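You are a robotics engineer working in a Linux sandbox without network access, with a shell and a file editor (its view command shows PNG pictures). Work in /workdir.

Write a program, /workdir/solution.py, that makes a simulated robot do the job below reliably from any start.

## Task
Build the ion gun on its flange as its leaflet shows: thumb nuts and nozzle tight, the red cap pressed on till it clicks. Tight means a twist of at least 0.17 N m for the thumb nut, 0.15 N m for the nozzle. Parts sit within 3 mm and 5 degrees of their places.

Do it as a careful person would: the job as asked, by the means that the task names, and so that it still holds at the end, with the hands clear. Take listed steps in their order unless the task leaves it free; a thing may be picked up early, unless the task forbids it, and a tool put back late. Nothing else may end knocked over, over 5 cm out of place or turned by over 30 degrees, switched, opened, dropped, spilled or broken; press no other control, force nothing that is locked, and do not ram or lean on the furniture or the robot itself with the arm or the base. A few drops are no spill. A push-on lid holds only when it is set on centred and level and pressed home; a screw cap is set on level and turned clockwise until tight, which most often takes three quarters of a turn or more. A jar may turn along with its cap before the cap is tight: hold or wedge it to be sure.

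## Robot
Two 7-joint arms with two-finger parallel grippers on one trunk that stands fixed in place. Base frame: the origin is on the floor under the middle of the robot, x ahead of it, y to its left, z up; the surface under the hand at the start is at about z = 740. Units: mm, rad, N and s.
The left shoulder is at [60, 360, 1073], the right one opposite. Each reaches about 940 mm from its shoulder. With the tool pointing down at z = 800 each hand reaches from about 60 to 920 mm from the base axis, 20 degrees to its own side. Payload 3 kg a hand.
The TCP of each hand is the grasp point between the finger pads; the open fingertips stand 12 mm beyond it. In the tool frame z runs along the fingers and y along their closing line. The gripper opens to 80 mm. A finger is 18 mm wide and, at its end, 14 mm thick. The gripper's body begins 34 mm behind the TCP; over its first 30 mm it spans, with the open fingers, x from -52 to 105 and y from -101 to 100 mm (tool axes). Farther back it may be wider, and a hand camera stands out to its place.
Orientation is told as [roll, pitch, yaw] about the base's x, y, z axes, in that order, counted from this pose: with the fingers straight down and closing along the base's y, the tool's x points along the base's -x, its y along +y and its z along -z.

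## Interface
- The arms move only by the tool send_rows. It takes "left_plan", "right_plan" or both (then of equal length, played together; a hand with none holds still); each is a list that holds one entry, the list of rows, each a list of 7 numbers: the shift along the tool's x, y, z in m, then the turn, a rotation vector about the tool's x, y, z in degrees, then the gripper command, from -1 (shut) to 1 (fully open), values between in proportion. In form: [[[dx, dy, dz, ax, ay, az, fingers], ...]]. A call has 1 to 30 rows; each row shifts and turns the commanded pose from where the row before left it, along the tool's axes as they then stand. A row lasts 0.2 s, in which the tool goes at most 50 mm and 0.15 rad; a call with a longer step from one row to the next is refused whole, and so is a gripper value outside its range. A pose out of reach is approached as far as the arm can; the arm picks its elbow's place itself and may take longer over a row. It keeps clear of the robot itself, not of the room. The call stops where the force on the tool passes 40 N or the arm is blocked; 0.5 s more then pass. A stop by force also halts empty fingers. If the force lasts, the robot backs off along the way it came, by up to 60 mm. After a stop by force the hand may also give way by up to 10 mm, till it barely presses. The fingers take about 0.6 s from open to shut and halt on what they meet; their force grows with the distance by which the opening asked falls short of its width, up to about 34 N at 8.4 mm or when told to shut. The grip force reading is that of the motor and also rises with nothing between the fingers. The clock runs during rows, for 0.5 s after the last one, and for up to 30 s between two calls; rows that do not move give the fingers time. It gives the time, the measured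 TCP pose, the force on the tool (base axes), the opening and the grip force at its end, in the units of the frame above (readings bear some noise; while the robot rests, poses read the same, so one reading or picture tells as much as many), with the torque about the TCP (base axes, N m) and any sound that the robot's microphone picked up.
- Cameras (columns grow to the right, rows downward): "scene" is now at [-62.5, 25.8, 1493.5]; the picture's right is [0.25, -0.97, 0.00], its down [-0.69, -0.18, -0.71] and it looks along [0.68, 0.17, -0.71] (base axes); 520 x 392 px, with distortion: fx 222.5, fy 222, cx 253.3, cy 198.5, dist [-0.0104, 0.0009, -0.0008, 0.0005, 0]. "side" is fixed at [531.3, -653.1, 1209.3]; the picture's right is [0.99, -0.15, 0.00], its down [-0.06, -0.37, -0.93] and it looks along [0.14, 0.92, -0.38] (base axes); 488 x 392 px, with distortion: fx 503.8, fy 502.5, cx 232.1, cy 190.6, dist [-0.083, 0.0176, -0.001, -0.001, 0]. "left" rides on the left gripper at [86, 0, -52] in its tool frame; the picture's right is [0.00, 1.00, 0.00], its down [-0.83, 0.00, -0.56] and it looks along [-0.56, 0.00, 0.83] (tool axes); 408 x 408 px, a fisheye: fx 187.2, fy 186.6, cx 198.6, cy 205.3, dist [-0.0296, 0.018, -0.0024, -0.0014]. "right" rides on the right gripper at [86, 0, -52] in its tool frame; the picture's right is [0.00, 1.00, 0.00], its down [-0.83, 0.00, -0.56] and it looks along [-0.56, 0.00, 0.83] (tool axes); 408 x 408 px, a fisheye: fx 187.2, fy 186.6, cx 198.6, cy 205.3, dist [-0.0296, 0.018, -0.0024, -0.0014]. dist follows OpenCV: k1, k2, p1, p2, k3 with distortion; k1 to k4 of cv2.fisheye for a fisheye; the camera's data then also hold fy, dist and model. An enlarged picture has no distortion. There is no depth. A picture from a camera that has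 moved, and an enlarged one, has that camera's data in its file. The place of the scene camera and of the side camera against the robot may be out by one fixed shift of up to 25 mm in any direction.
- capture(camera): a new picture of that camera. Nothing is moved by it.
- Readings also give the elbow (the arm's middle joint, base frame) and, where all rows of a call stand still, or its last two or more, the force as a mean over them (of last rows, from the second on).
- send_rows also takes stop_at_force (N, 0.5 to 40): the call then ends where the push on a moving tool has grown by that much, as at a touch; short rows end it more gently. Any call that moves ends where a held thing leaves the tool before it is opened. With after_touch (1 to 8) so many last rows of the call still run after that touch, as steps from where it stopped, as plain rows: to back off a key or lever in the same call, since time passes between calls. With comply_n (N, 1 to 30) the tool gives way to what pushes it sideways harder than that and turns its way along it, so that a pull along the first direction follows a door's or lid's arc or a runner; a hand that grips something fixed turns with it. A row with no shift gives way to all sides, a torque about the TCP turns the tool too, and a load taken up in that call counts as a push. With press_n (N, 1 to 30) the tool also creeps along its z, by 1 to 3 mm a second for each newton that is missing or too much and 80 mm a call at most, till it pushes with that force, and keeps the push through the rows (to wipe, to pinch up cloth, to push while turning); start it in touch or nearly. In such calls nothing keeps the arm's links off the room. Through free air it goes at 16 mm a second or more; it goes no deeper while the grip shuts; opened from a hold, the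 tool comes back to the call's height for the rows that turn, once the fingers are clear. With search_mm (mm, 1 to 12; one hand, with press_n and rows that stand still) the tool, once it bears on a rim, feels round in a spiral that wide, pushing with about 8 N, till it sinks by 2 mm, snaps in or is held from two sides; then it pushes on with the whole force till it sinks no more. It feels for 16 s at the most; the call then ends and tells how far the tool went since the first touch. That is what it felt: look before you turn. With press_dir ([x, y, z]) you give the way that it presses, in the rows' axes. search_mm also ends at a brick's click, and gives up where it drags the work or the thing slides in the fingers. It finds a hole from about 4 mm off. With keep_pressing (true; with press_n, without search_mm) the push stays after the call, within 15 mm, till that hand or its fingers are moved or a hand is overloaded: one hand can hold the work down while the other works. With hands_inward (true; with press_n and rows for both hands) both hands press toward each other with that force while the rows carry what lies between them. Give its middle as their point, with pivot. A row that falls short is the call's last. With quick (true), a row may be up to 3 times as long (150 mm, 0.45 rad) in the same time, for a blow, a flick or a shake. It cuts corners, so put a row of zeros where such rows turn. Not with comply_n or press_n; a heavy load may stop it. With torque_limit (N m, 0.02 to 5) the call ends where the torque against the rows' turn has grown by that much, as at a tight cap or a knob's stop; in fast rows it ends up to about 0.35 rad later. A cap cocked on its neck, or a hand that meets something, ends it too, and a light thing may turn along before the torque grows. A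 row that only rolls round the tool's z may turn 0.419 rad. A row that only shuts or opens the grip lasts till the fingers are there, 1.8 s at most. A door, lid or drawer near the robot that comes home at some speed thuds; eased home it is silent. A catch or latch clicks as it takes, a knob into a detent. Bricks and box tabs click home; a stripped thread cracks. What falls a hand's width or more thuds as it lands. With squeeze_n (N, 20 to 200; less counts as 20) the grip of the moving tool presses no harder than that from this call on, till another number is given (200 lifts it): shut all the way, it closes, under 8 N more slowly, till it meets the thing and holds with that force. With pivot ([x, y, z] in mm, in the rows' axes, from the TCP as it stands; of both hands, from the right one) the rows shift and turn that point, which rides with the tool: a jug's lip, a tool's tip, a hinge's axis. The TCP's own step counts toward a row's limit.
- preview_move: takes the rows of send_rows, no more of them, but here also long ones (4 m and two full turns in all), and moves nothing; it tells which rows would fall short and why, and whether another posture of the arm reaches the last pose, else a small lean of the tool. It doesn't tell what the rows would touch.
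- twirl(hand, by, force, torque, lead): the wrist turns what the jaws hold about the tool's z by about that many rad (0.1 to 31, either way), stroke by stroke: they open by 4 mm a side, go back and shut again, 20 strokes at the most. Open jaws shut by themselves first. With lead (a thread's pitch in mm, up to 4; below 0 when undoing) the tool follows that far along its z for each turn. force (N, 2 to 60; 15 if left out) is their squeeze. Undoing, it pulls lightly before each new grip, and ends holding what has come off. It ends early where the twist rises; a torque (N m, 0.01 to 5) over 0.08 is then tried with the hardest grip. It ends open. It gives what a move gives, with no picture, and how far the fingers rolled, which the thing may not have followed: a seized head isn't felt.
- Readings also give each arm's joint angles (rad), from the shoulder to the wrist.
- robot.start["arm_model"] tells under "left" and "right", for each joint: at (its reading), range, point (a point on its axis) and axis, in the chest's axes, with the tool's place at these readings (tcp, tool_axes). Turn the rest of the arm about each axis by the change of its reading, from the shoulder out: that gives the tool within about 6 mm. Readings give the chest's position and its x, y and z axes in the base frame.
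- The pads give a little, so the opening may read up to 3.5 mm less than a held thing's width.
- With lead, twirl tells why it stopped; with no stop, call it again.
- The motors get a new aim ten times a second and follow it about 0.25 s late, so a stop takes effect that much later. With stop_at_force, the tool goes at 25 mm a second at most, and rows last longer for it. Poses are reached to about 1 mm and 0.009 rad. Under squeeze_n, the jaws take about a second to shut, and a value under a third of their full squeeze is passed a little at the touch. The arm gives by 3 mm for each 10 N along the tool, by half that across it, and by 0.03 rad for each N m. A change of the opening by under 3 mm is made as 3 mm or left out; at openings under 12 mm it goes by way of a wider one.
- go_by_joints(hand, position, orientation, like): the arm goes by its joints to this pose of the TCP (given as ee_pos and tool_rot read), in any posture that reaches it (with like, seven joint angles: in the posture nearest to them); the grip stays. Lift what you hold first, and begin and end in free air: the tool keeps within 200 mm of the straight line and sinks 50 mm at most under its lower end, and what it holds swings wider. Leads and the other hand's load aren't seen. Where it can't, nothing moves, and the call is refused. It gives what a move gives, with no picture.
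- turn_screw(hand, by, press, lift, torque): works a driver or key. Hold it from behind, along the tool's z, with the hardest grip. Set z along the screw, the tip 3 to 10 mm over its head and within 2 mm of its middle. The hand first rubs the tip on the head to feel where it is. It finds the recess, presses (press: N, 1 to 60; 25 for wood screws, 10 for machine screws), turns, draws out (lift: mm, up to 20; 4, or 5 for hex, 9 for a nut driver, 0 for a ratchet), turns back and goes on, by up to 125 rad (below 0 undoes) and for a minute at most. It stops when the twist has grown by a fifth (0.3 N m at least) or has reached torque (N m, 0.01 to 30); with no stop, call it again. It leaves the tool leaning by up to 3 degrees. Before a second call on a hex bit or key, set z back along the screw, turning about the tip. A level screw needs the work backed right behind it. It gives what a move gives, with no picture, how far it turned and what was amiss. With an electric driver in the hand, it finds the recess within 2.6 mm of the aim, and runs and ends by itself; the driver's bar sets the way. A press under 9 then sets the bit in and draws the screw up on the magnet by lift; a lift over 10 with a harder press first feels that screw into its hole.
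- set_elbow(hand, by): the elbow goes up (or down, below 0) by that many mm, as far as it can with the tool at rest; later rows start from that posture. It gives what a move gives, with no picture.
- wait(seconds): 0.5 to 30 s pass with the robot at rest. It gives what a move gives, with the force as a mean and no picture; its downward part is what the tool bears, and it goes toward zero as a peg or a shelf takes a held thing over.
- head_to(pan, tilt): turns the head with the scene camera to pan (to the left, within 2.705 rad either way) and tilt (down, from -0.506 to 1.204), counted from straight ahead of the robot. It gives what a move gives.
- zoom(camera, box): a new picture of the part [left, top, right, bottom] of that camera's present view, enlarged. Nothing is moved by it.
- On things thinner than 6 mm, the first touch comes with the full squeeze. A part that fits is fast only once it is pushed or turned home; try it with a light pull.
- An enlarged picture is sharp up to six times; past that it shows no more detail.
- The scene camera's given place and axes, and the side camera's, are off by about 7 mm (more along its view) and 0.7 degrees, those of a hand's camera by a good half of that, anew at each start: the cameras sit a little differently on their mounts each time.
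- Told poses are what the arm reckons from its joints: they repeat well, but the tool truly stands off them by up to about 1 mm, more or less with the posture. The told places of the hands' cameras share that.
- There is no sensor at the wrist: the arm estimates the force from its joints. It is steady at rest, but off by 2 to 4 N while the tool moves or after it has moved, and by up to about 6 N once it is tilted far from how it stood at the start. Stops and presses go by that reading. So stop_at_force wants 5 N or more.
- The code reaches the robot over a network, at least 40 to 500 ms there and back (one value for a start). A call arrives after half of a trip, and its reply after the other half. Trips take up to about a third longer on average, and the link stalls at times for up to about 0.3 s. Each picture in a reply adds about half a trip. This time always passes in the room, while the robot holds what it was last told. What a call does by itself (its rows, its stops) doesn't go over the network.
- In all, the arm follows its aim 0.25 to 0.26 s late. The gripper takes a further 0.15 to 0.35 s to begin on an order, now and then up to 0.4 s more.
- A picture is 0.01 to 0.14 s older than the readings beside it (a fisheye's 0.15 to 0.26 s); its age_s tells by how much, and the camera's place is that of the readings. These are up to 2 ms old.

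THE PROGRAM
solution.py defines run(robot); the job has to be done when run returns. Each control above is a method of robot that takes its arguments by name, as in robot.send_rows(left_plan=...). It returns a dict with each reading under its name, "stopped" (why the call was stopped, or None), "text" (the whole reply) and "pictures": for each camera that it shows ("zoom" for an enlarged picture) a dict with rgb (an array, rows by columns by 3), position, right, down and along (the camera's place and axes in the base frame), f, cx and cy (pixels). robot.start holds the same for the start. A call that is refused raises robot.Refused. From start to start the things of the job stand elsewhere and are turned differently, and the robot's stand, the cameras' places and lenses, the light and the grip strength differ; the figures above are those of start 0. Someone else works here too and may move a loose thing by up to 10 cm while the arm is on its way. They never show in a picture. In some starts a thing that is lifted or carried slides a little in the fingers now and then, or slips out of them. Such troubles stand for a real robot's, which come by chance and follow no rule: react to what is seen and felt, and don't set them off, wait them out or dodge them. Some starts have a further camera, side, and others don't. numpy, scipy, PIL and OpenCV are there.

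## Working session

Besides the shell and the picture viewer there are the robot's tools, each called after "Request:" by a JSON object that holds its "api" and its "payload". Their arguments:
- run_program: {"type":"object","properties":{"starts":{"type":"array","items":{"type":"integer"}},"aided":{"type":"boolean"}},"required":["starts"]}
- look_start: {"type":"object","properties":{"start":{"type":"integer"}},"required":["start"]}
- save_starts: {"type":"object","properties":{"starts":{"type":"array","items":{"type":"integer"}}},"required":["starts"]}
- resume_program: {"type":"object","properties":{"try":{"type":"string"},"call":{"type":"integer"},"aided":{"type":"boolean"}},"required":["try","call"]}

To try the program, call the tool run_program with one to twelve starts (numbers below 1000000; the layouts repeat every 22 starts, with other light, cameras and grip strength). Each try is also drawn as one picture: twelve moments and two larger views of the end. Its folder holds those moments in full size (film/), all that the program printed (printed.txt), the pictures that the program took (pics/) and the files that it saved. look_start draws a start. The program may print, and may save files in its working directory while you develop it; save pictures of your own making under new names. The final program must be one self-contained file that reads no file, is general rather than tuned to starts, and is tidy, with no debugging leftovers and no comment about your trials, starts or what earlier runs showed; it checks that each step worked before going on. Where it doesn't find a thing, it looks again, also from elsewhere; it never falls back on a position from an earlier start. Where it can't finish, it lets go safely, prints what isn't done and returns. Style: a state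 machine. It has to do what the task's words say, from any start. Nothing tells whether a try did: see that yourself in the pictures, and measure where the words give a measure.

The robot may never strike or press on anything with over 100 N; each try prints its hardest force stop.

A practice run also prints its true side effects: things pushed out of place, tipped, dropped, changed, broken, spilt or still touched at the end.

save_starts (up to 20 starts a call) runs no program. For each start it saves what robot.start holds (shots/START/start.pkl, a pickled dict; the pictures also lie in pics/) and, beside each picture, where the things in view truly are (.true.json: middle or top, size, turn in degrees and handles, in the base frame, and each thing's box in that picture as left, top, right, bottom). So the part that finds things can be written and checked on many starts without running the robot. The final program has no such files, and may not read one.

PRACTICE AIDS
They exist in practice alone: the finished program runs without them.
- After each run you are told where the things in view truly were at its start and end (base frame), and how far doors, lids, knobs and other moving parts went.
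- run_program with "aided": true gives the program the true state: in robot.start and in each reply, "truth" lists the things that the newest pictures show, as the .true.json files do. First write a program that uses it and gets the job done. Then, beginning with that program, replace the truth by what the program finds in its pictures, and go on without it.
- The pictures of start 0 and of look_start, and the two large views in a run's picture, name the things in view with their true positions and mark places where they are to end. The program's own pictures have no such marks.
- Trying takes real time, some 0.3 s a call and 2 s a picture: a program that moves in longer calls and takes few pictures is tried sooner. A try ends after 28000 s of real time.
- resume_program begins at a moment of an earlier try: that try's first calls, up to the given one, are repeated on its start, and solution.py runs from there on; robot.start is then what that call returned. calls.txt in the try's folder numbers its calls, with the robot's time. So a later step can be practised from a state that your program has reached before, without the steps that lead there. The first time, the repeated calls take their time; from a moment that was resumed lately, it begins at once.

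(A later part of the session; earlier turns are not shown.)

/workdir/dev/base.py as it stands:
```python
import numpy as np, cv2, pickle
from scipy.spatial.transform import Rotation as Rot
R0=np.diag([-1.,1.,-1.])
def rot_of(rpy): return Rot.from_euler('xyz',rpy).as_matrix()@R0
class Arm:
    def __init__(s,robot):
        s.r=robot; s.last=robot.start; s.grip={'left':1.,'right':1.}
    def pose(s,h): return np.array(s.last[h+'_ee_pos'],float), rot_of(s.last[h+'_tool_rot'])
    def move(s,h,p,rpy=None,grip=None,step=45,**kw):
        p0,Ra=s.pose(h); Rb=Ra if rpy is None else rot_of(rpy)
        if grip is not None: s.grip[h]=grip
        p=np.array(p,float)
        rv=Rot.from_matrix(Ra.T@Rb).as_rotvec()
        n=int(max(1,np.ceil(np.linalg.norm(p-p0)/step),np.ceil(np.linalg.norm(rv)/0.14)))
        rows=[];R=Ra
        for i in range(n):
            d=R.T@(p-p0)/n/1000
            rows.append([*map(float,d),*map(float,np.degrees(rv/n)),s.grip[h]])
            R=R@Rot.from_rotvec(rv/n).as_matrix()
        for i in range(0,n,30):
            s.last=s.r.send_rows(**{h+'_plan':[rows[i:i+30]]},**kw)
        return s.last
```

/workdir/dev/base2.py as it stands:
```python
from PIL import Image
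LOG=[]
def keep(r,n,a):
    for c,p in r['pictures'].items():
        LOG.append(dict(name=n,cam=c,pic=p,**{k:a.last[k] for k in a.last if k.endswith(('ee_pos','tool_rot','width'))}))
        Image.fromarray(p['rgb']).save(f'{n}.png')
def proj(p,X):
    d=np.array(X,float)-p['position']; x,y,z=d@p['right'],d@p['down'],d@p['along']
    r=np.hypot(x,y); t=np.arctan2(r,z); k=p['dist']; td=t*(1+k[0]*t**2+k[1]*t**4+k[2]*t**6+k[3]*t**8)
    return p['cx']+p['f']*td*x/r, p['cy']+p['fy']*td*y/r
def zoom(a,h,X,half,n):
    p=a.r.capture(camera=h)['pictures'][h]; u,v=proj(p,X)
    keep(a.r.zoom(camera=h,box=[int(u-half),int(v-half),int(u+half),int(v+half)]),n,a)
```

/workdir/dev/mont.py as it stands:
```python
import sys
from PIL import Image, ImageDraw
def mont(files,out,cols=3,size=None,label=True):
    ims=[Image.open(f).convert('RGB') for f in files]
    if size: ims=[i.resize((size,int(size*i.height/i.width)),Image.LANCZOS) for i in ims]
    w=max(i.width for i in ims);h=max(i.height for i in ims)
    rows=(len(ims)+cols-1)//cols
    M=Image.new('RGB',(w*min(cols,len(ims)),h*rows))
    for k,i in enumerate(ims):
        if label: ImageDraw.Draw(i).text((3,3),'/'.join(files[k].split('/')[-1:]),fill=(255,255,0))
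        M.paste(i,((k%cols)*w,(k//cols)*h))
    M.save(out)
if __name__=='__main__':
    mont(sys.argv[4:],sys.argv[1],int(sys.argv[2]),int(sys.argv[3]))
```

Request:
{"api": "run_program", "payload": {"starts": [0]}}

```text
start 0: the program ran to its end; ended at 36 s after 36 calls; force stops 0; side effects: none; picture: runs/005_start0/film.png
truly, at the start (base frame, mm): ring magnet middle [565.0, 434.0, 757.0], turned -24.0 degrees; cathode middle [641.0, 311.0, 757.0], turned 114.0 degrees; long spacer middle [652.0, 85.0, 764.0], turned 168.0 degrees; long spacer middle [561.0, 364.0, 764.0], turned 175.0 degrees; long spacer middle [778.0, 68.0, 764.0], turned 18.0 degrees; anode plate middle [660.0, 426.0, 759.0], turned 10.0 degrees; medium spacer middle [686.0, 351.0, 760.0], turned -69.0 degrees; medium spacer middle [604.0, 306.0, 760.0], turned 40.0 degrees; medium spacer middle [808.0, 74.0, 760.0], turned 153.0 degrees; extractor plate middle [767.0, 478.0, 758.0], turned -90.0 degrees; short spacer middle [661.0, -33.0, 758.0], turned 157.0 degrees; short spacer middle [583.0, 51.0, 758.0], turned -89.0 degrees; short spacer middle [868.0, -6.0, 746.0], turned 57.0 degrees; front plate middle [762.0, 358.0, 758.0], turned -90.0 degrees; aperture insert middle [577.0, 487.0, 759.0], turned -175.0 degrees; thumb nut middle [660.0, -85.0, 750.0], turned -66.0 degrees
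truly, at the end (base frame, mm): ring magnet middle [565.0, 434.0, 757.0], turned -24.0 degrees; cathode middle [641.0, 311.0, 757.0], turned 114.0 degrees; long spacer middle [652.0, 85.0, 764.0], turned 168.0 degrees; long spacer middle [561.0, 364.0, 764.0], turned 175.0 degrees; long spacer middle [778.0, 68.0, 764.0], turned 18.0 degrees; anode plate middle [660.0, 426.0, 759.0], turned 10.0 degrees; medium spacer middle [686.0, 351.0, 760.0], turned -69.0 degrees; medium spacer middle [604.0, 306.0, 760.0], turned 40.0 degrees; medium spacer middle [808.0, 74.0, 760.0], turned 153.0 degrees; extractor plate middle [767.0, 478.0, 758.0], turned -90.0 degrees; short spacer middle [661.0, -33.0, 758.0], turned 157.0 degrees; short spacer middle [583.0, 51.0, 758.0], turned -89.0 degrees; short spacer middle [868.0, -6.0, 746.0], turned 57.0 degrees; front plate middle [762.0, 358.0, 758.0], turned -90.0 degrees; aperture insert middle [577.0, 487.0, 759.0], turned -175.0 degrees; thumb nut middle [660.0, -85.0, 750.0], turned -66.0 degrees
None [600.4, -100.2, 1079.4] [0.002, 0.002, 1.573]
None [600.3, -60.1, 1090.9] [-0.002, -0.906, 1.569]
None [600.7, 250.6, 1050.0] [0.0, 0.0, -0.007]
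15.9
None [600.1, 249.8, 1050.4] [0.0, -0.001, 0.78]
None [599.7, 250.2, 1049.8] [-0.003, 0.002, 1.567]
16.2
None [600.0, 250.4, 1049.9] [0.003, -0.002, -1.562]
```

```bash
cd /workdir; python3 dev/mont.py /tmp/m.png 4 408 runs/005_start0/{s,q,f,b}_wide.png runs/005_start0/{s,q,f,b}_near.png runs/005_start0/{s,f}_shut.png
```

```text
(no output)
```

View /tmp/m.png

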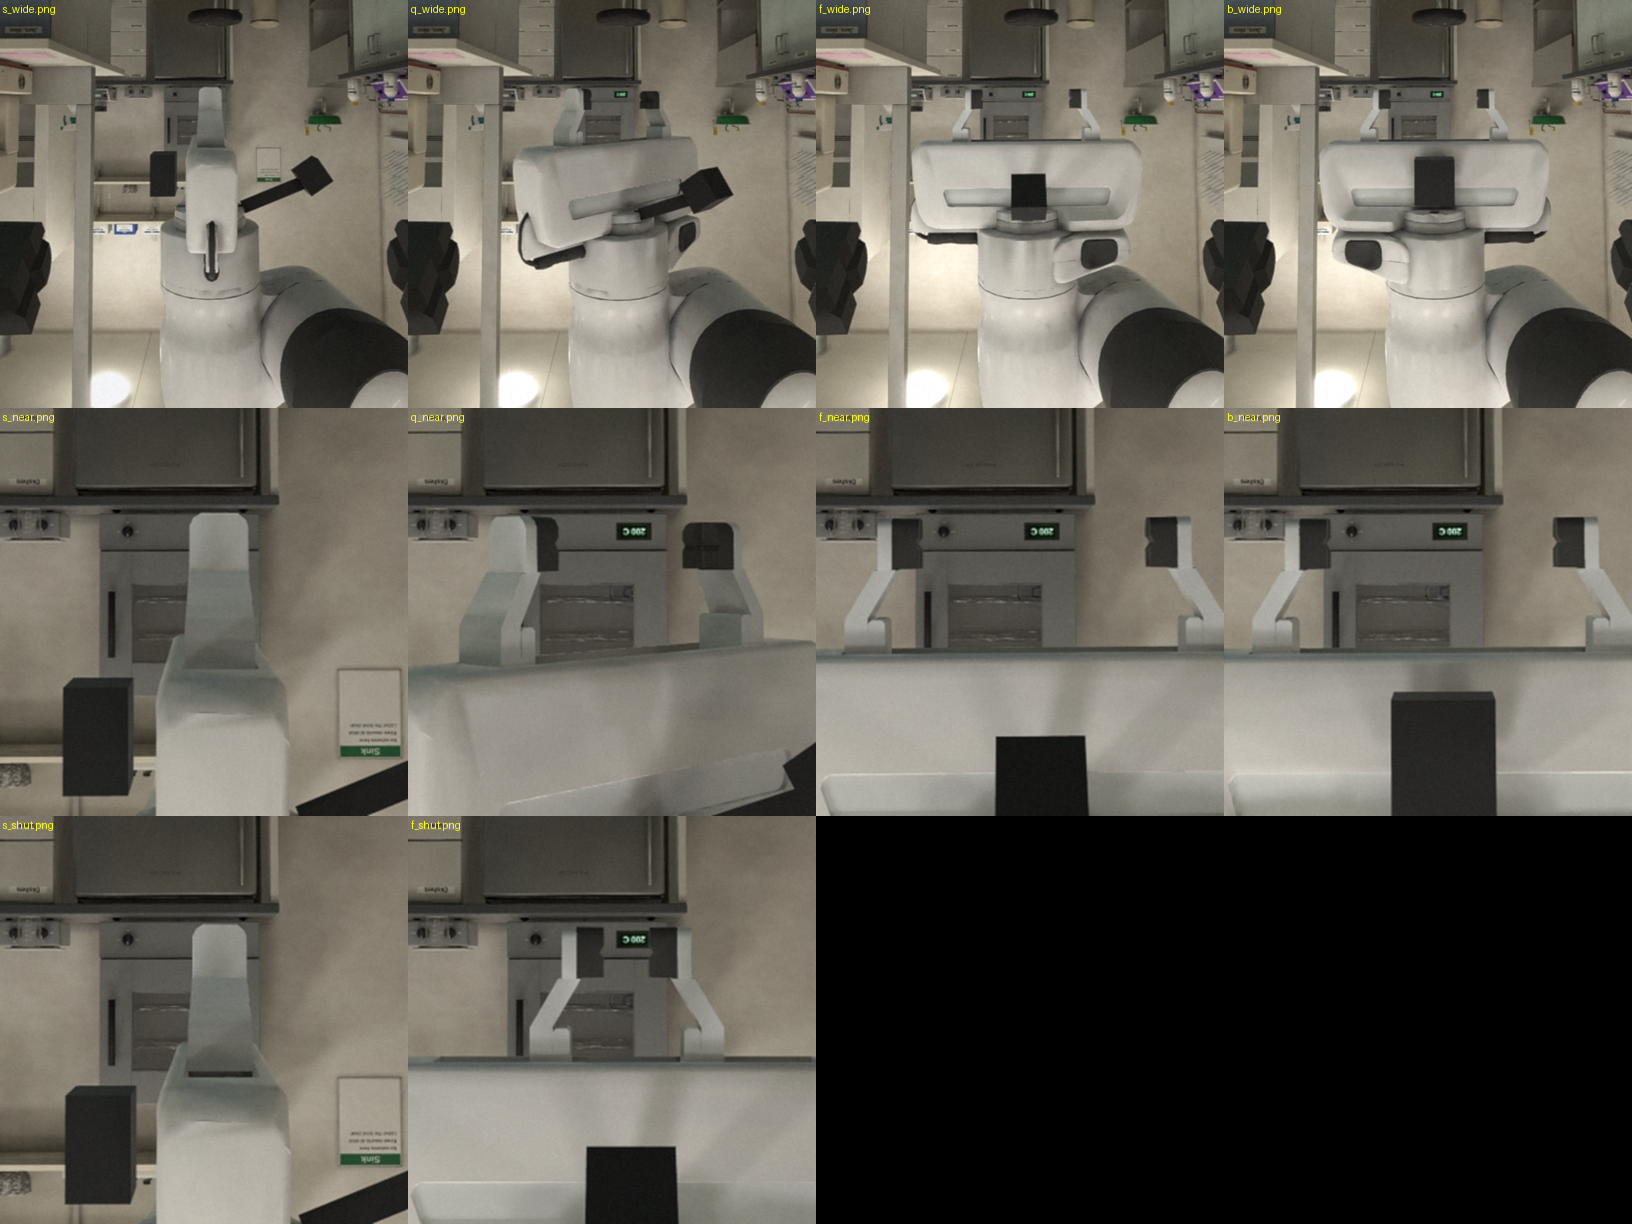

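```bash
cd /workdir
cat > dev/cam.py <<'EOF'
import numpy as np, json
def load(f):
    p=json.load(open(f)); return {k:(np.array(v) if isinstance(v,list) else v) for k,v in p.items()}
def ray(p,u,v):
    x=(u-p['cx'])/p['f']; y=(v-p['cy'])/p.get('fy',p['f'])
    if p.get('model')=='fisheye':
        td=np.hypot(x,y); t=td; k=p['dist']
        for _ in range(10): t=td/(1+k[0]*t**2+k[1]*t**4+k[2]*t**6+k[3]*t**8)
        s=np.tan(t)/td; x*=s;y*=s
    d=x*p['right']+y*p['down']+p['along']; return d/np.linalg.norm(d)
def onz(p,u,v,z):
    d=ray(p,u,v); return p['position']+d*(z-p['position'][2])/d[2]
EOF
python3 - <<'EOF'
import sys; sys.path.insert(0,'dev')
from cam import *
p=load('runs/003_start0/pics/007_left.json')
for n,u,v,z in [('flange',380,383,772),('noz',227,228,764),('cap',309,224,765),('ring',546,275,756),('nut',141,384,770),('cath',473,320,762),('peg',253,379,758)]:
    print(n,onz(p,u*408/700,v*408/700,z).round())
EOF
```

```text
flange [691. 232. 772.]
noz [568. 115. 764.]
cap [569. 179. 765.]
ring [598. 386. 756.]
nut [697.  18. 770.]
cath [641. 310. 762.]
peg [694. 128. 758.]
```

```bash
cd /workdir; cat >> dev/base2.py <<'EOF'
def aim(a,h,X,dist,yaw,pitch,off=-0.12):
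    R=rot_of([0,pitch,yaw]); c,s=np.cos(off),np.sin(off)
    d=R@(c*np.array([-.56,0,.83])+s*np.array([-.83,0,-.56]))
    p=np.array(X)-dist*d-R@np.array([86,0,-52.])
    a.move(h,p,[0,pitch,yaw]); r=a.move(h,p,[0,pitch,yaw])
    if r['stopped']: print('STOP',r['stopped'])
    return p
EOF
cat dev/base.py dev/base2.py > solution.py; cat >> solution.py <<'EOF'
def run(robot):
    a=Arm(robot)
    a.move('right',[500,-300,1050])
    F=[691,232,800]
    for i,(yaw,pitch) in enumerate([(0,0.45),(0,-0.5),(-1.57,-0.5),(-1.57,0.45),(-0.8,-0.1),(0.8,-0.1),(1.57,0.1)]):
        print(aim(a,'left',F,260,yaw,pitch)); zoom(a,'left',F,55,f'flange{i}')
    print(aim(a,'left',[691,232,840],170,0,-0.6)); zoom(a,'left',[691,232,840],55,f'rods')
    for n,X,half in [('noz',[568,115,764],34),('cap',[569,179,762],34),('ring',[598,386,756],34),('nut',[697,18,762],34),('cath',[641,311,757],34),('mag',[565,434,757],34),('ins',[577,487,759],34),('long',[652,85,764],34),('med',[604,306,760],34),('short',[583,51,758],34),('ano',[660,426,759],50),('ext',[767,478,758],50),('fro',[762,358,758],50)]:
        for j,(yaw,pitch,d) in enumerate([(0,0.45,190),(0,-0.5,260)]):
            p=aim(a,'left',X,d,yaw,pitch); zoom(a,'left',X,half,f'{n}{j}')
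    pickle.dump(LOG,open('log.pkl','wb'))
EOF
python3 - <<'EOF'
import numpy as np,sys
sys.path.insert(0,'dev')
from base import *
for pitch,dist in[(.45,190),(-.5,260),(-.6,170)]:
    off=-.12;R=rot_of([0,pitch,0]); c,s=np.cos(off),np.sin(off)
    d=R@(c*np.array([-.56,0,.83])+s*np.array([-.83,0,-.56]))
    print(-dist*d-R@np.array([86,0,-52.]),d)
EOF
```

```text
[ 50.34195336  -0.         105.95434851] [ 0.02356995  0.         -1.00097176]
[-114.85597991   -0.          141.99611111] [ 0.82791619  0.         -0.56307618]
[-49.25868682  -0.          86.83540683] [ 0.87999387  0.         -0.47760945]
```

```bash
cd /workdir; sed -i 's/(0,0.45,190)/(0,0.45,225)/' solution.py
```

```text
(no output)
```

Request:
{"api": "run_program", "payload": {"starts": [0]}}

```text
start 0: the program ran to its end; ended at 167 s after 137 calls; force stops 0; side effects: none; picture: runs/006_start0/film.png
truly, at the start (base frame, mm): ring magnet middle [565.0, 434.0, 757.0], turned -24.0 degrees; cathode middle [641.0, 311.0, 757.0], turned 114.0 degrees; long spacer middle [652.0, 85.0, 764.0], turned 168.0 degrees; long spacer middle [561.0, 364.0, 764.0], turned 175.0 degrees; long spacer middle [778.0, 68.0, 764.0], turned 18.0 degrees; anode plate middle [660.0, 426.0, 759.0], turned 10.0 degrees; medium spacer middle [686.0, 351.0, 760.0], turned -69.0 degrees; medium spacer middle [604.0, 306.0, 760.0], turned 40.0 degrees; medium spacer middle [808.0, 74.0, 760.0], turned 153.0 degrees; extractor plate middle [767.0, 478.0, 758.0], turned -90.0 degrees; short spacer middle [661.0, -33.0, 758.0], turned 157.0 degrees; short spacer middle [583.0, 51.0, 758.0], turned -89.0 degrees; short spacer middle [868.0, -6.0, 746.0], turned 57.0 degrees; front plate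 middle [762.0, 358.0, 758.0], turned -90.0 degrees; aperture insert middle [577.0, 487.0, 759.0], turned -175.0 degrees; thumb nut middle [660.0, -85.0, 750.0], turned -66.0 degrees
truly, at the end (base frame, mm): ring magnet middle [565.0, 434.0, 757.0], turned -24.0 degrees; cathode middle [641.0, 311.0, 757.0], turned 114.0 degrees; long spacer middle [652.0, 85.0, 764.0], turned 168.0 degrees; long spacer middle [561.0, 364.0, 764.0], turned 175.0 degrees; long spacer middle [778.0, 68.0, 764.0], turned 18.0 degrees; anode plate middle [660.0, 426.0, 759.0], turned 10.0 degrees; medium spacer middle [686.0, 351.0, 760.0], turned -69.0 degrees; medium spacer middle [604.0, 306.0, 760.0], turned 40.0 degrees; medium spacer middle [808.0, 74.0, 760.0], turned 153.0 degrees; extractor plate middle [767.0, 478.0, 758.0], turned -90.0 degrees; short spacer middle [661.0, -33.0, 758.0], turned 157.0 degrees; short spacer middle [583.0, 51.0, 758.0], turned -89.0 degrees; short spacer middle [868.0, -6.0, 746.0], turned 57.0 degrees; front plate middle [762.0, 358.0, 758.0], turned -90.0 degrees; aperture insert middle [577.0, 487.0, 759.0], turned -175.0 degrees; thumb nut middle [660.0, -85.0, 750.0], turned -66.0 degrees
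[739.69205716 232.         976.02237148]
[576.14402009 232.         941.99611111]
[690.90853712 346.85594349 941.99611111]
[691.03877479 183.30795828 976.02237148]
[655.82085871 268.22180028 975.51410455]
[655.82085871 195.77819972 975.51410455]
[690.98835954 217.38230922 982.04701226]
[641.74131318 232.         926.83540683]
```

```bash
cd /workdir; python3 dev/mont.py /tmp/m.png 4 408 runs/006_start0/flange?.png runs/006_start0/rods.png;  python3 dev/mont.py /tmp/m2.png 4 408 runs/006_start0/{ano,ext,fro,noz}?.png; python3 - <<'EOF'
from PIL import Image
names=['cap','ring','nut','cath','mag','ins','long','med','short']
M=Image.new('RGB',(270*6,270*3))
for i,n in enumerate(names):
    for j in range(2):
        im=Image.open(f'runs/006_start0/{n}{j}.png').crop((104,104,304,304)).resize((270,270),Image.LANCZOS)
        k=2*i+j; M.paste(im,(k%6*270,k//6*270))
M.save('/tmp/m3.png')
EOF
```

```text
(no output)
```

View /tmp/m.png

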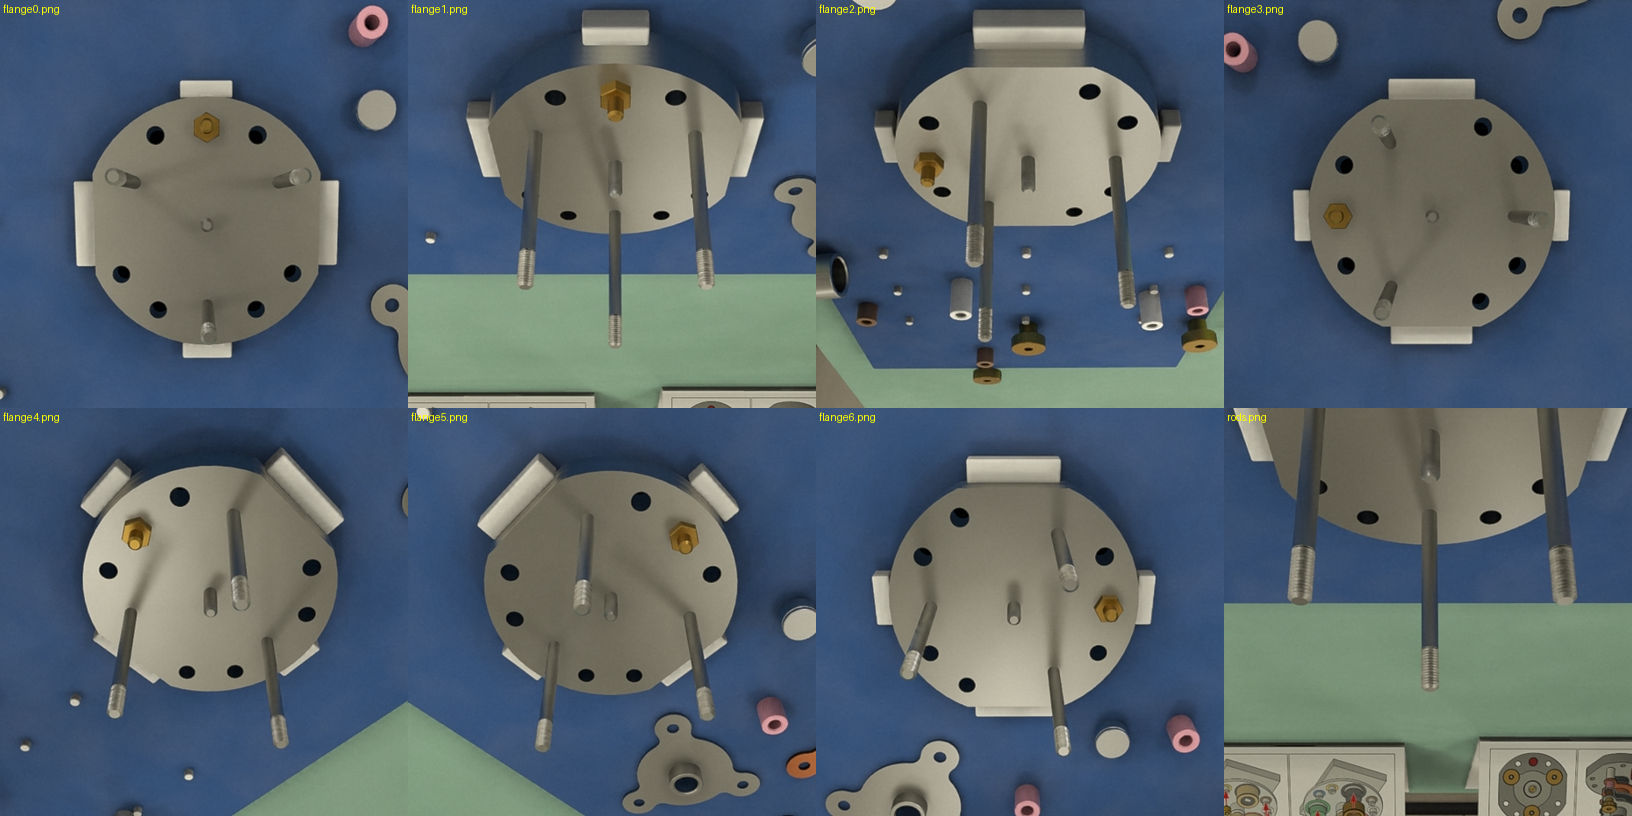

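View /tmp/m2.png

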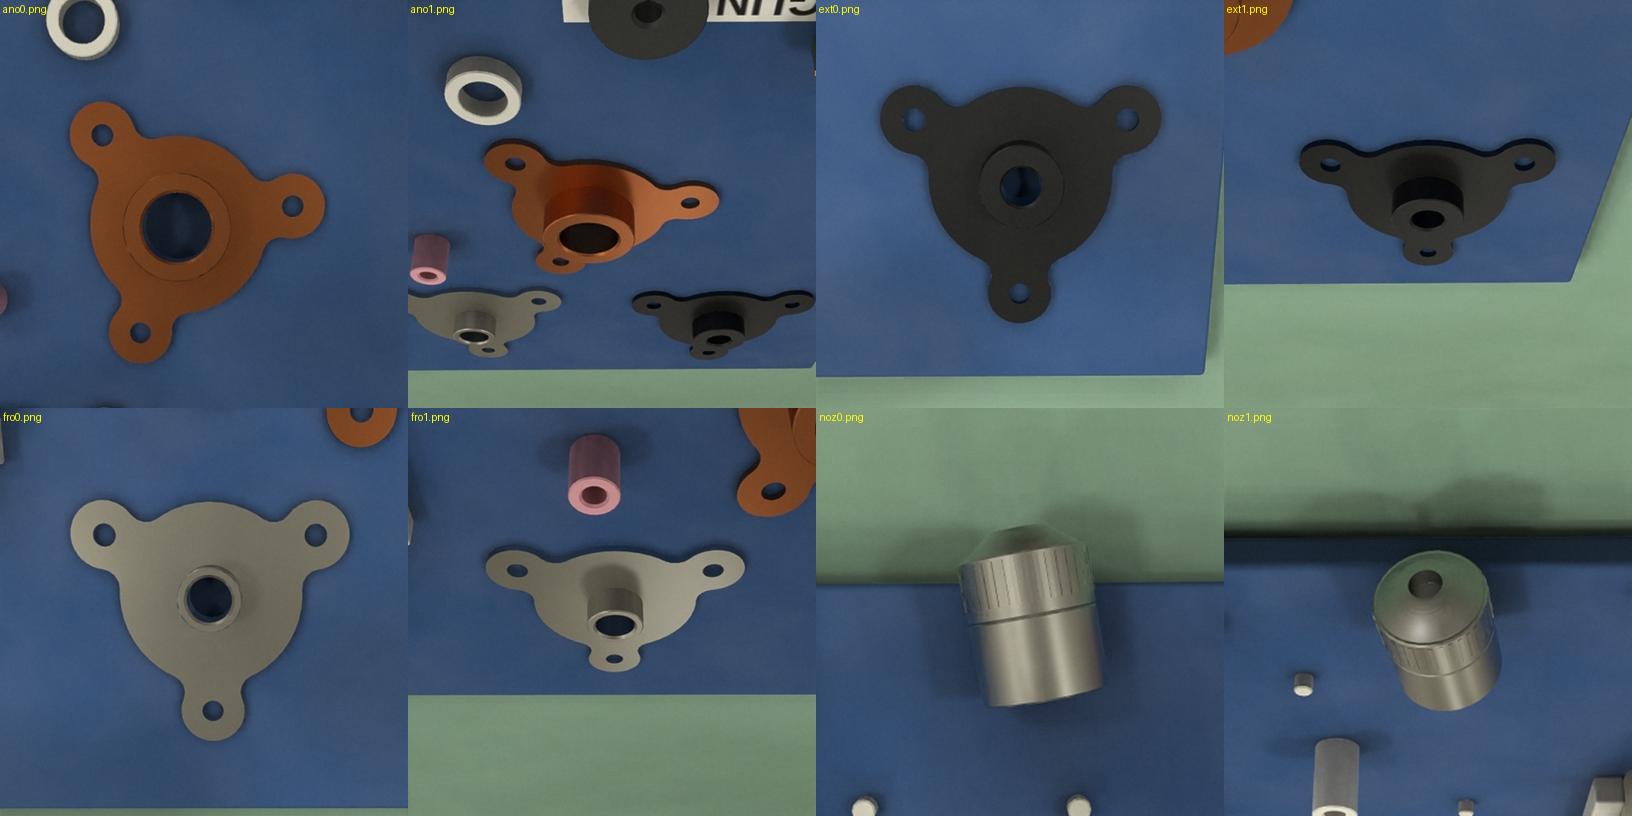

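View /tmp/m3.png

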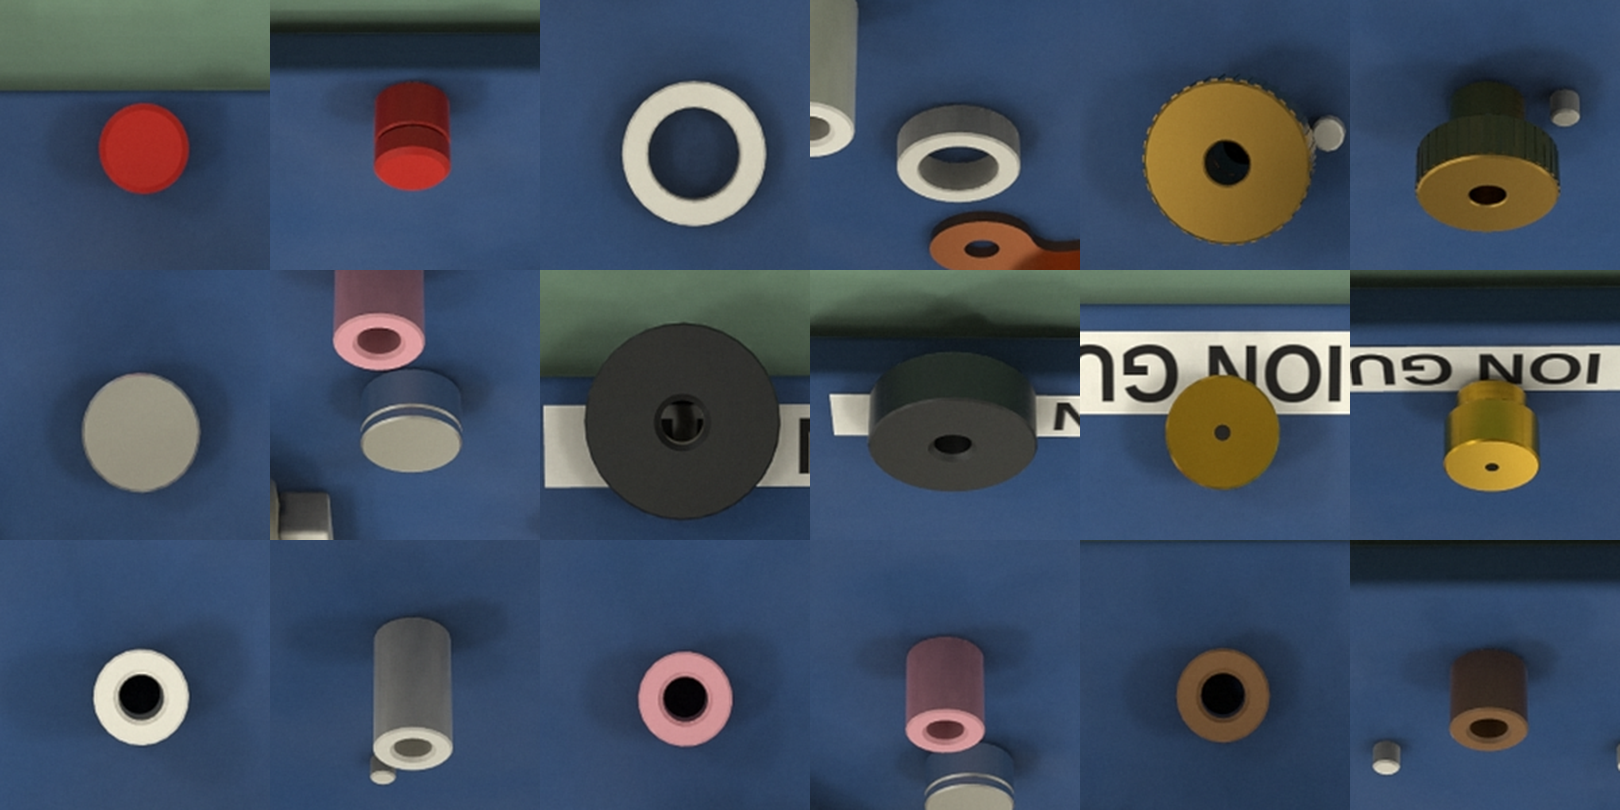

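```bash
cd /workdir; cat > dev/ba0.py <<'EOF'
import sys; sys.path.insert(0,'dev')
import numpy as np, pickle, cv2
from scipy.spatial.transform import Rotation as Rot
from scipy.optimize import least_squares
from cam import *
np.set_printoptions(precision=2,suppress=True,linewidth=150)
L=[l for l in pickle.load(open('runs/006_start0/log.pkl','rb')) if l['name'].startswith(('flange','rods'))]
def proj(p,X,m=np.zeros(6)):
    R=np.array([p['right'],p['down'],p['along']]); d=(np.array(X)-p['position'])@R.T
    d=(d-m[:3])@Rot.from_rotvec(m[3:]).as_matrix()
    return np.stack([p['cx']+p['f']*d[...,0]/d[...,2],p['cy']+p['f']*d[...,1]/d[...,2]],-1)
p=L[0]['pic']
H0=np.array([onz(p,u,v,770) for u,v in [(155,135),(257,135),(121,274),(292,273),(158,310),(256,309)]])
print(H0)
obs=[]
for i,l in enumerate(L[:7]):
    p=l['pic']; g=p['rgb'][...,0].astype(float)
    for j,(u,v) in enumerate(proj(p,H0)):
        u,v=int(u),int(v); w=g[v-26:v+27,u-26:u+27]
        th=(np.median(w)+w.min())/2
        big=cv2.resize(w,None,fx=4,fy=4,interpolation=cv2.INTER_LINEAR)
        cs,_=cv2.findContours((big<th).astype(np.uint8),cv2.RETR_EXTERNAL,cv2.CHAIN_APPROX_NONE)
        best=None
        for c in cs:
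            if len(c)<60: continue
            e=cv2.fitEllipse(c); a=np.pi*e[1][0]*e[1][1]/4
            if abs(cv2.contourArea(c)/a-1)<0.015 and 40<e[1][1]<110 and e[1][0]>0.45*e[1][1] and c.min()>0 and c.max()<big.shape[0]-1: best=e
        if best: obs.append((i,j,(best[0][0]+.5)/4-.5+u-26,(best[0][1]+.5)/4-.5+v-26,best[1][1]/4))
print(len(obs))
def res(x):
    H=x[6:24].reshape(6,3)
    return np.concatenate([proj(L[i]['pic'],H[j],x[:6])-[u,v] for i,j,u,v,_ in obs])
s=least_squares(res,np.r_[np.zeros(6),H0.ravel()],loss='soft_l1')
print('mount',s.x[:3],np.degrees(s.x[3:6])); H=s.x[6:].reshape(6,3); print(H)
r=res(s.x).reshape(-1,2)
for i in range(7):
    k=[n for n,o in enumerate(obs) if o[0]==i]; print(i,len(k),r[k].mean(0),r[k].std(0),L[i]['pic']['f'])
c=least_squares(lambda q:np.hypot(*(H[:,:2]-q[:2]).T)-q[2],[690,230,44]).x; print(c,np.degrees(np.arctan2(H[:,1]-c[1],H[:,0]-c[0])))
print('hole d',np.mean([o[4]*((H[o[1]]-L[o[0]]['pic']['position'])@L[o[0]]['pic']['along'])/L[o[0]]['pic']['f'] for o in obs]))
m=s.x[:6]
def tri(name,o):
    f=lambda X:np.concatenate([proj(L[i]['pic'],X,m)-[u,v] for i,u,v in o]); q=least_squares(f,[690,230,800]); X=q.x-[c[0],c[1],H[:,2].mean()]
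    print(name,X,np.hypot(*X[:2]).round(1),np.abs(q.fun).max().round(1))
tri('rodA',[(0,113,177),(1,526-408,285),(2,986-816,338),(3,1382-1224,311),(4,116,713-408),(5,583-408,609-408),(6,1070-816,584-408),(7,1301-1224,600-408)])
tri('rodB',[(0,301,176),(1,707-408,285),(2,975-816,262),(3,1380-1224,124),(4,241,604-408),(5,707-408,715-408),(6,1063-816,750-408),(7,1564-1224,600-408)])
tri('rodC',[(0,209,336),(1,615-408,345),(2,1128-816,303),(3,1540-1224,219),(4,281,744-408),(5,543-408,746-408),(6,909-816,673-408),(7,1430-1224,687-408)])
tri('pin',[(0,207,225),(1,615-408,194),(2,1028-816,189),(3,1432-1224,216),(4,210,613-408),(6,1014-816,620-408)])
tri('feed',[(0,207,126),(1,615-408,117),(2,927-816,182),(3,1336-1224,216),(4,135,545-408),(5,685-408,549-408),(6,1111-816,616-408)])
pickle.dump((m,c,H),open('/tmp/ba0.pkl','wb'))
EOF
python3 dev/ba0.py
```

```text
[[654.42 208.93 770.  ]
 [654.4  255.01 770.  ]
 [717.55 192.33 770.  ]
 [717.07 272.11 770.  ]
 [734.58 209.4  770.  ]
 [734.1  255.51 770.  ]]
38
mount [-2.58 -2.32  1.47] [-0.23  0.66 -0.12]
[[653.68 209.59 770.2 ]
 [653.27 255.38 770.28]
 [716.38 193.36 770.01]
 [715.69 272.69 770.24]
 [732.98 210.28 770.14]
 [732.58 256.06 770.19]]
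0 6 [-0.01 -0.25] [0.05 0.06] 626.3
1 4 [ 0.04 -0.16] [0.06 0.1 ] 628.3
2 5 [-0.13 -0.06] [0.15 0.05] 627.6
3 6 [0.01 0.17] [0.06 0.04] 626.3
4 6 [0.19 0.1 ] [0.09 0.06] 627.6
5 6 [-0.07  0.25] [0.04 0.09] 626.3
6 5 [-0.03 -0.12] [0.08 0.03] 626.3
[693.13 232.83  45.8 ] [-149.5   150.49  -59.49   60.49  -29.5    30.49]
hole d 7.964451650131974
rodA [-18.21 -32.58  69.97] 37.3 1.7
rodB [-18.79  32.05  69.97] 37.2 1.9
rodC [37.41  0.29 69.73] 37.4 1.9
pin [ 0.03  0.12 16.25] 0.1 1.1
feed [-42.2   -0.29  12.39] 42.2 1.0
```

```bash
cd /workdir
python3 - <<'EOF'
import sys; sys.path.insert(0,'dev')
import numpy as np, pickle, cv2, json, collections
from scipy.spatial.transform import Rotation as Rot
S=collections.defaultdict(set)
for s in range(20):
    for t in json.load(open(f'shots/{s}/pics/000_scene.true.json'))['things']: S[t['name']].add(tuple(t['size']))
print(dict(S))
m,c,H=pickle.load(open('/tmp/ba0.pkl','rb'))
L={l['name']:l['pic'] for l in pickle.load(open('runs/006_start0/log.pkl','rb'))}
def proj(p,X):
    R=np.array([p['right'],p['down'],p['along']]); d=(np.array(X)-p['position'])@R.T
    d=(d-m[:3])@Rot.from_rotvec(m[3:]).as_matrix()
    return np.stack([p['cx']+p['f']*d[...,0]/d[...,2],p['cy']+p['f']*d[...,1]/d[...,2]],-1)
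def rect(p,O,a,b,ra,rb,s=10):
    A,B=np.meshgrid(np.arange(ra[0],ra[1],1/s),np.arange(rb[0],rb[1],1/s))
    uv=proj(p,np.array(O)+A[...,None]*a+B[...,None]*b).astype(np.float32)
    im=cv2.remap(p['rgb'],uv[...,0],uv[...,1],cv2.INTER_CUBIC); im=(255*(im/255.)**0.7).astype(np.uint8)
    o=im.copy()
    for k in range(ra[0],ra[1]):
        if k%5==0: cv2.line(o,((k-ra[0])*s,0),((k-ra[0])*s,9999),(255,255,0) if k==0 else (255,255,255),1)
    for k in range(rb[0],rb[1]):
        if k%5==0: cv2.line(o,(0,(k-rb[0])*s),(9999,(k-rb[0])*s),(255,255,0) if k==0 else (255,255,255),1)
    return cv2.addWeighted(im,.65,o,.35,0)
from cam import onz
ims=[]
for n,X in [('cap',[569,179.5,752]),('nut',[698.5,18.5,752]),('cath',[641,311,752]),('ins',[577,487,752]),('short',[583,51,752]),('ano',[660,426,752]),('ext',[767,478,752]),('fro',[762,358,752])]:
    ims.append(rect(L[n+'1'],X,np.array([0,1,0]),np.array([0,0,-1]),(-20,20),(-30,10)))
ims.append(rect(L['noz0'],[569,116,764.5],np.array([-.2,.98,0]),np.array([.98,.2,0]),(-20,20),(-20,20)))
ims.append(rect(L['flange1'],[650.9,232.5,770],np.array([0,1,0]),np.array([0,0,-1]),(-20,20),(-30,10)))
ims.append(rect(L['rods'],[674.3,264.9,840],np.array([-.15,.99,0]),np.array([0,0,-1]),(-20,20),(-10,30)))
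ims.append(rect(L['flange1'],[693.1,232.9,770],np.array([0,1,0]),np.array([0,0,-1]),(-20,20),(-30,10)))
cv2.imwrite('/tmp/m.png',np.vstack([np.hstack(ims[i:i+4]) for i in (0,4,8)])[...,::-1])
EOF
```

```text
{'ring magnet': {(29.0, 29.0, 10.0)}, 'cathode': {(18.0, 18.0, 10.0)}, 'long spacer': {(13.0, 13.0, 24.0)}, 'anode plate': {(85.0, 79.0, 14.0)}, 'medium spacer': {(13.0, 13.0, 16.0)}, 'extractor plate': {(85.0, 79.0, 12.0)}, 'short spacer': {(13.0, 13.0, 13.0)}, 'front plate': {(85.0, 79.0, 12.0)}, 'aperture insert': {(17.0, 17.0, 15.0)}, 'thumb nut': {(24.0, 24.0, 20.0)}}
```

View /tmp/m.png

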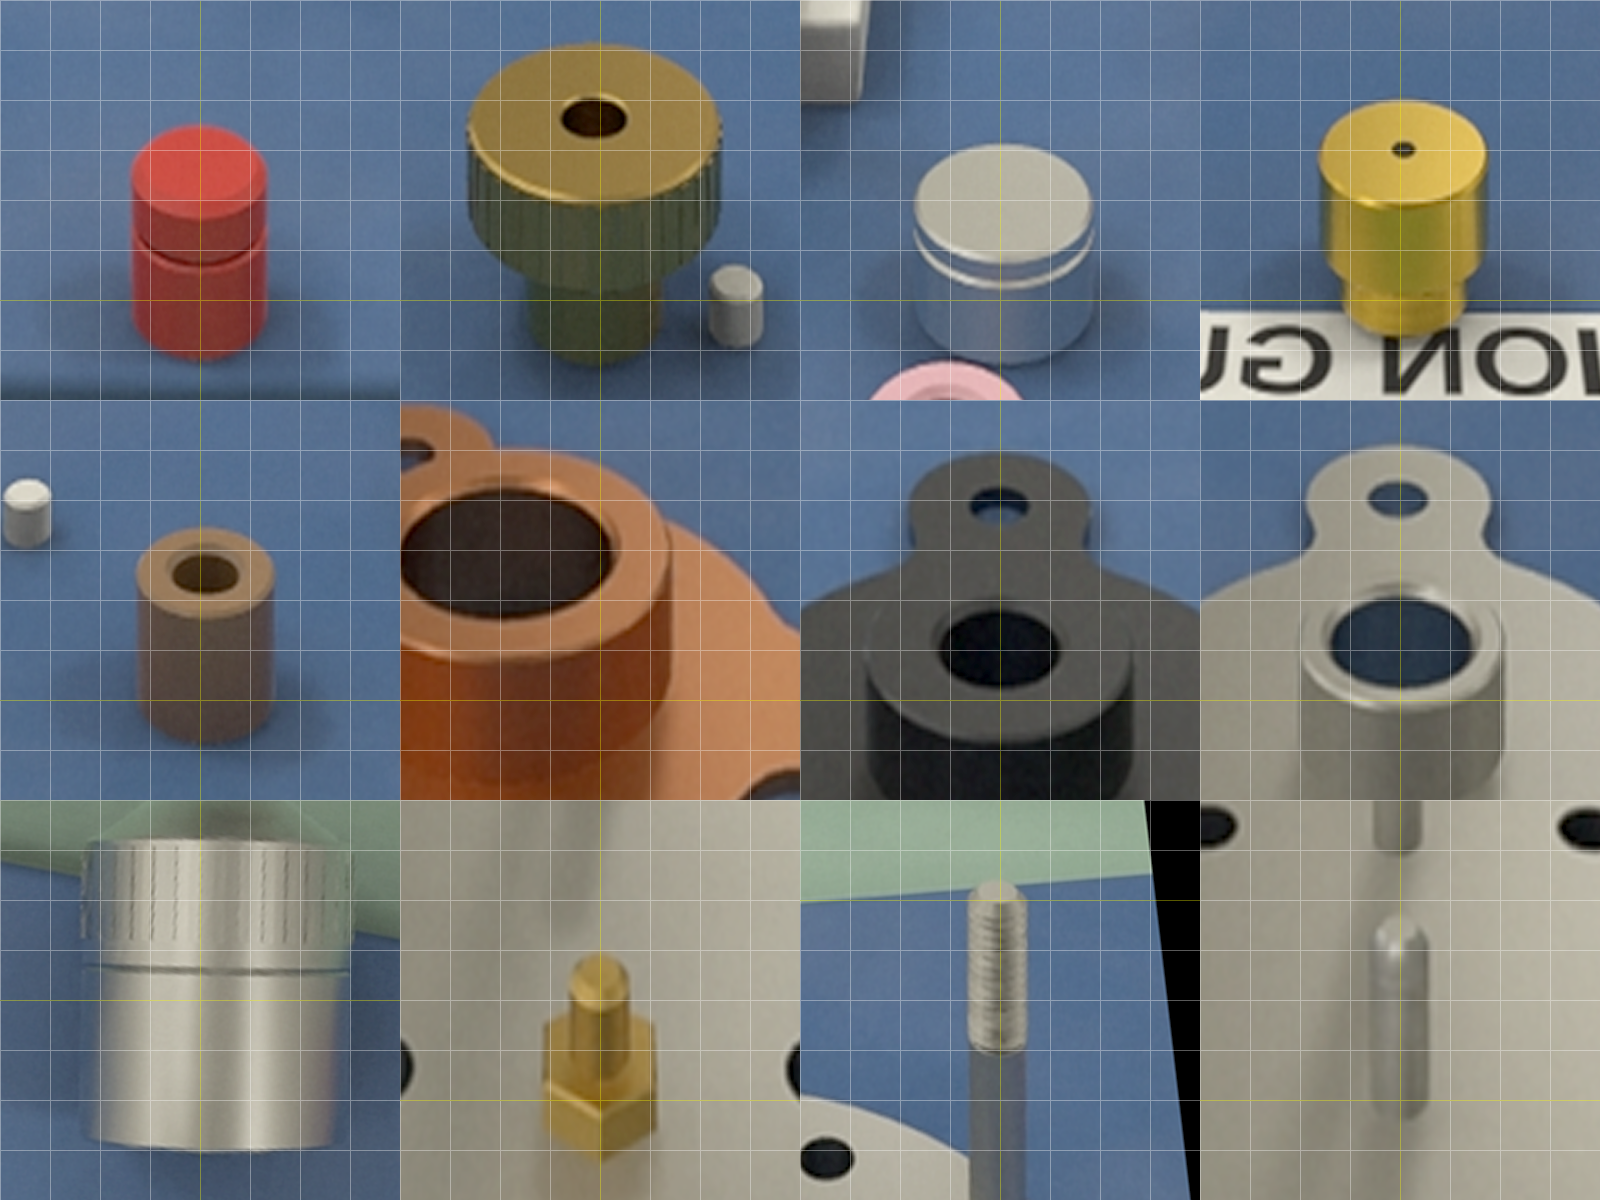

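```bash
cd /workdir
cat dev/base.py dev/base2.py > solution.py; cat >> solution.py <<'EOF'
import time
def run(robot):
    np.set_printoptions(precision=2,suppress=True,linewidth=150)
    a=Arm(robot)
    a.move('right',[500,-300,1050])
    a.move('left',[690,232,900],[0,0,0])
    def rows(rs,h='left',**k):
        a.last=robot.send_rows(**{h+'_plan':[rs]},**k); r=a.last
        print(rs[0],len(rs),r['clock'],r[h+'_ee_pos'],r[h+'_tool_rot'],r[h+'_ft_force'],r[h+'_width'],r['stopped']); return r
    Z=[0,0,0,0,0,0,1]
    print(a.last['left_ee_pos'],a.last['left_tool_rot'])
    t=time.time()
    for i in range(3): rows([Z])
    rows([Z]*5)
    for d in (.0002,.0002,.0005,-.0005,.001,-.001,-.002): rows([[d,0,0,0,0,0,1],Z])
    for d in (.0002,.0002,.0005,-.0005,.001,-.001): rows([[0,d,0,0,0,0,1],Z])
    for d in (.0005,-.0005): rows([[0,0,d,0,0,0,1],Z])
    for d in (.2,.2,-.2,.5,-.5): rows([[0,0,0,0,0,d,1],Z])
    for d in (.2,.2,-.2,.5,-.5): rows([[0,0,0,0,d,0,1],Z])
    for i in range(4): rows([[0,0,.005,0,0,0,1],Z,Z],stop_at_force=5)
    print('real',time.time()-t)
    a.move('left',[500,400,1050],[0,0,0])
    a.move('right',[700,-100,900],[0,0,0.4])
    for tilt in (0,20,35,45):
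        p0,Ra=a.pose('right'); Rb=rot_of([0,-np.radians(tilt),0.41])
        d=Ra.T@(np.array([868,-6,756])-p0)/1000
        r=robot.preview_move(right_plan=[[[*d,*np.degrees(Rot.from_matrix(Ra.T@Rb).as_rotvec()),1]]])
        print(tilt,r['text'],[k for k in r])
EOF
```

```text
(no output)
```

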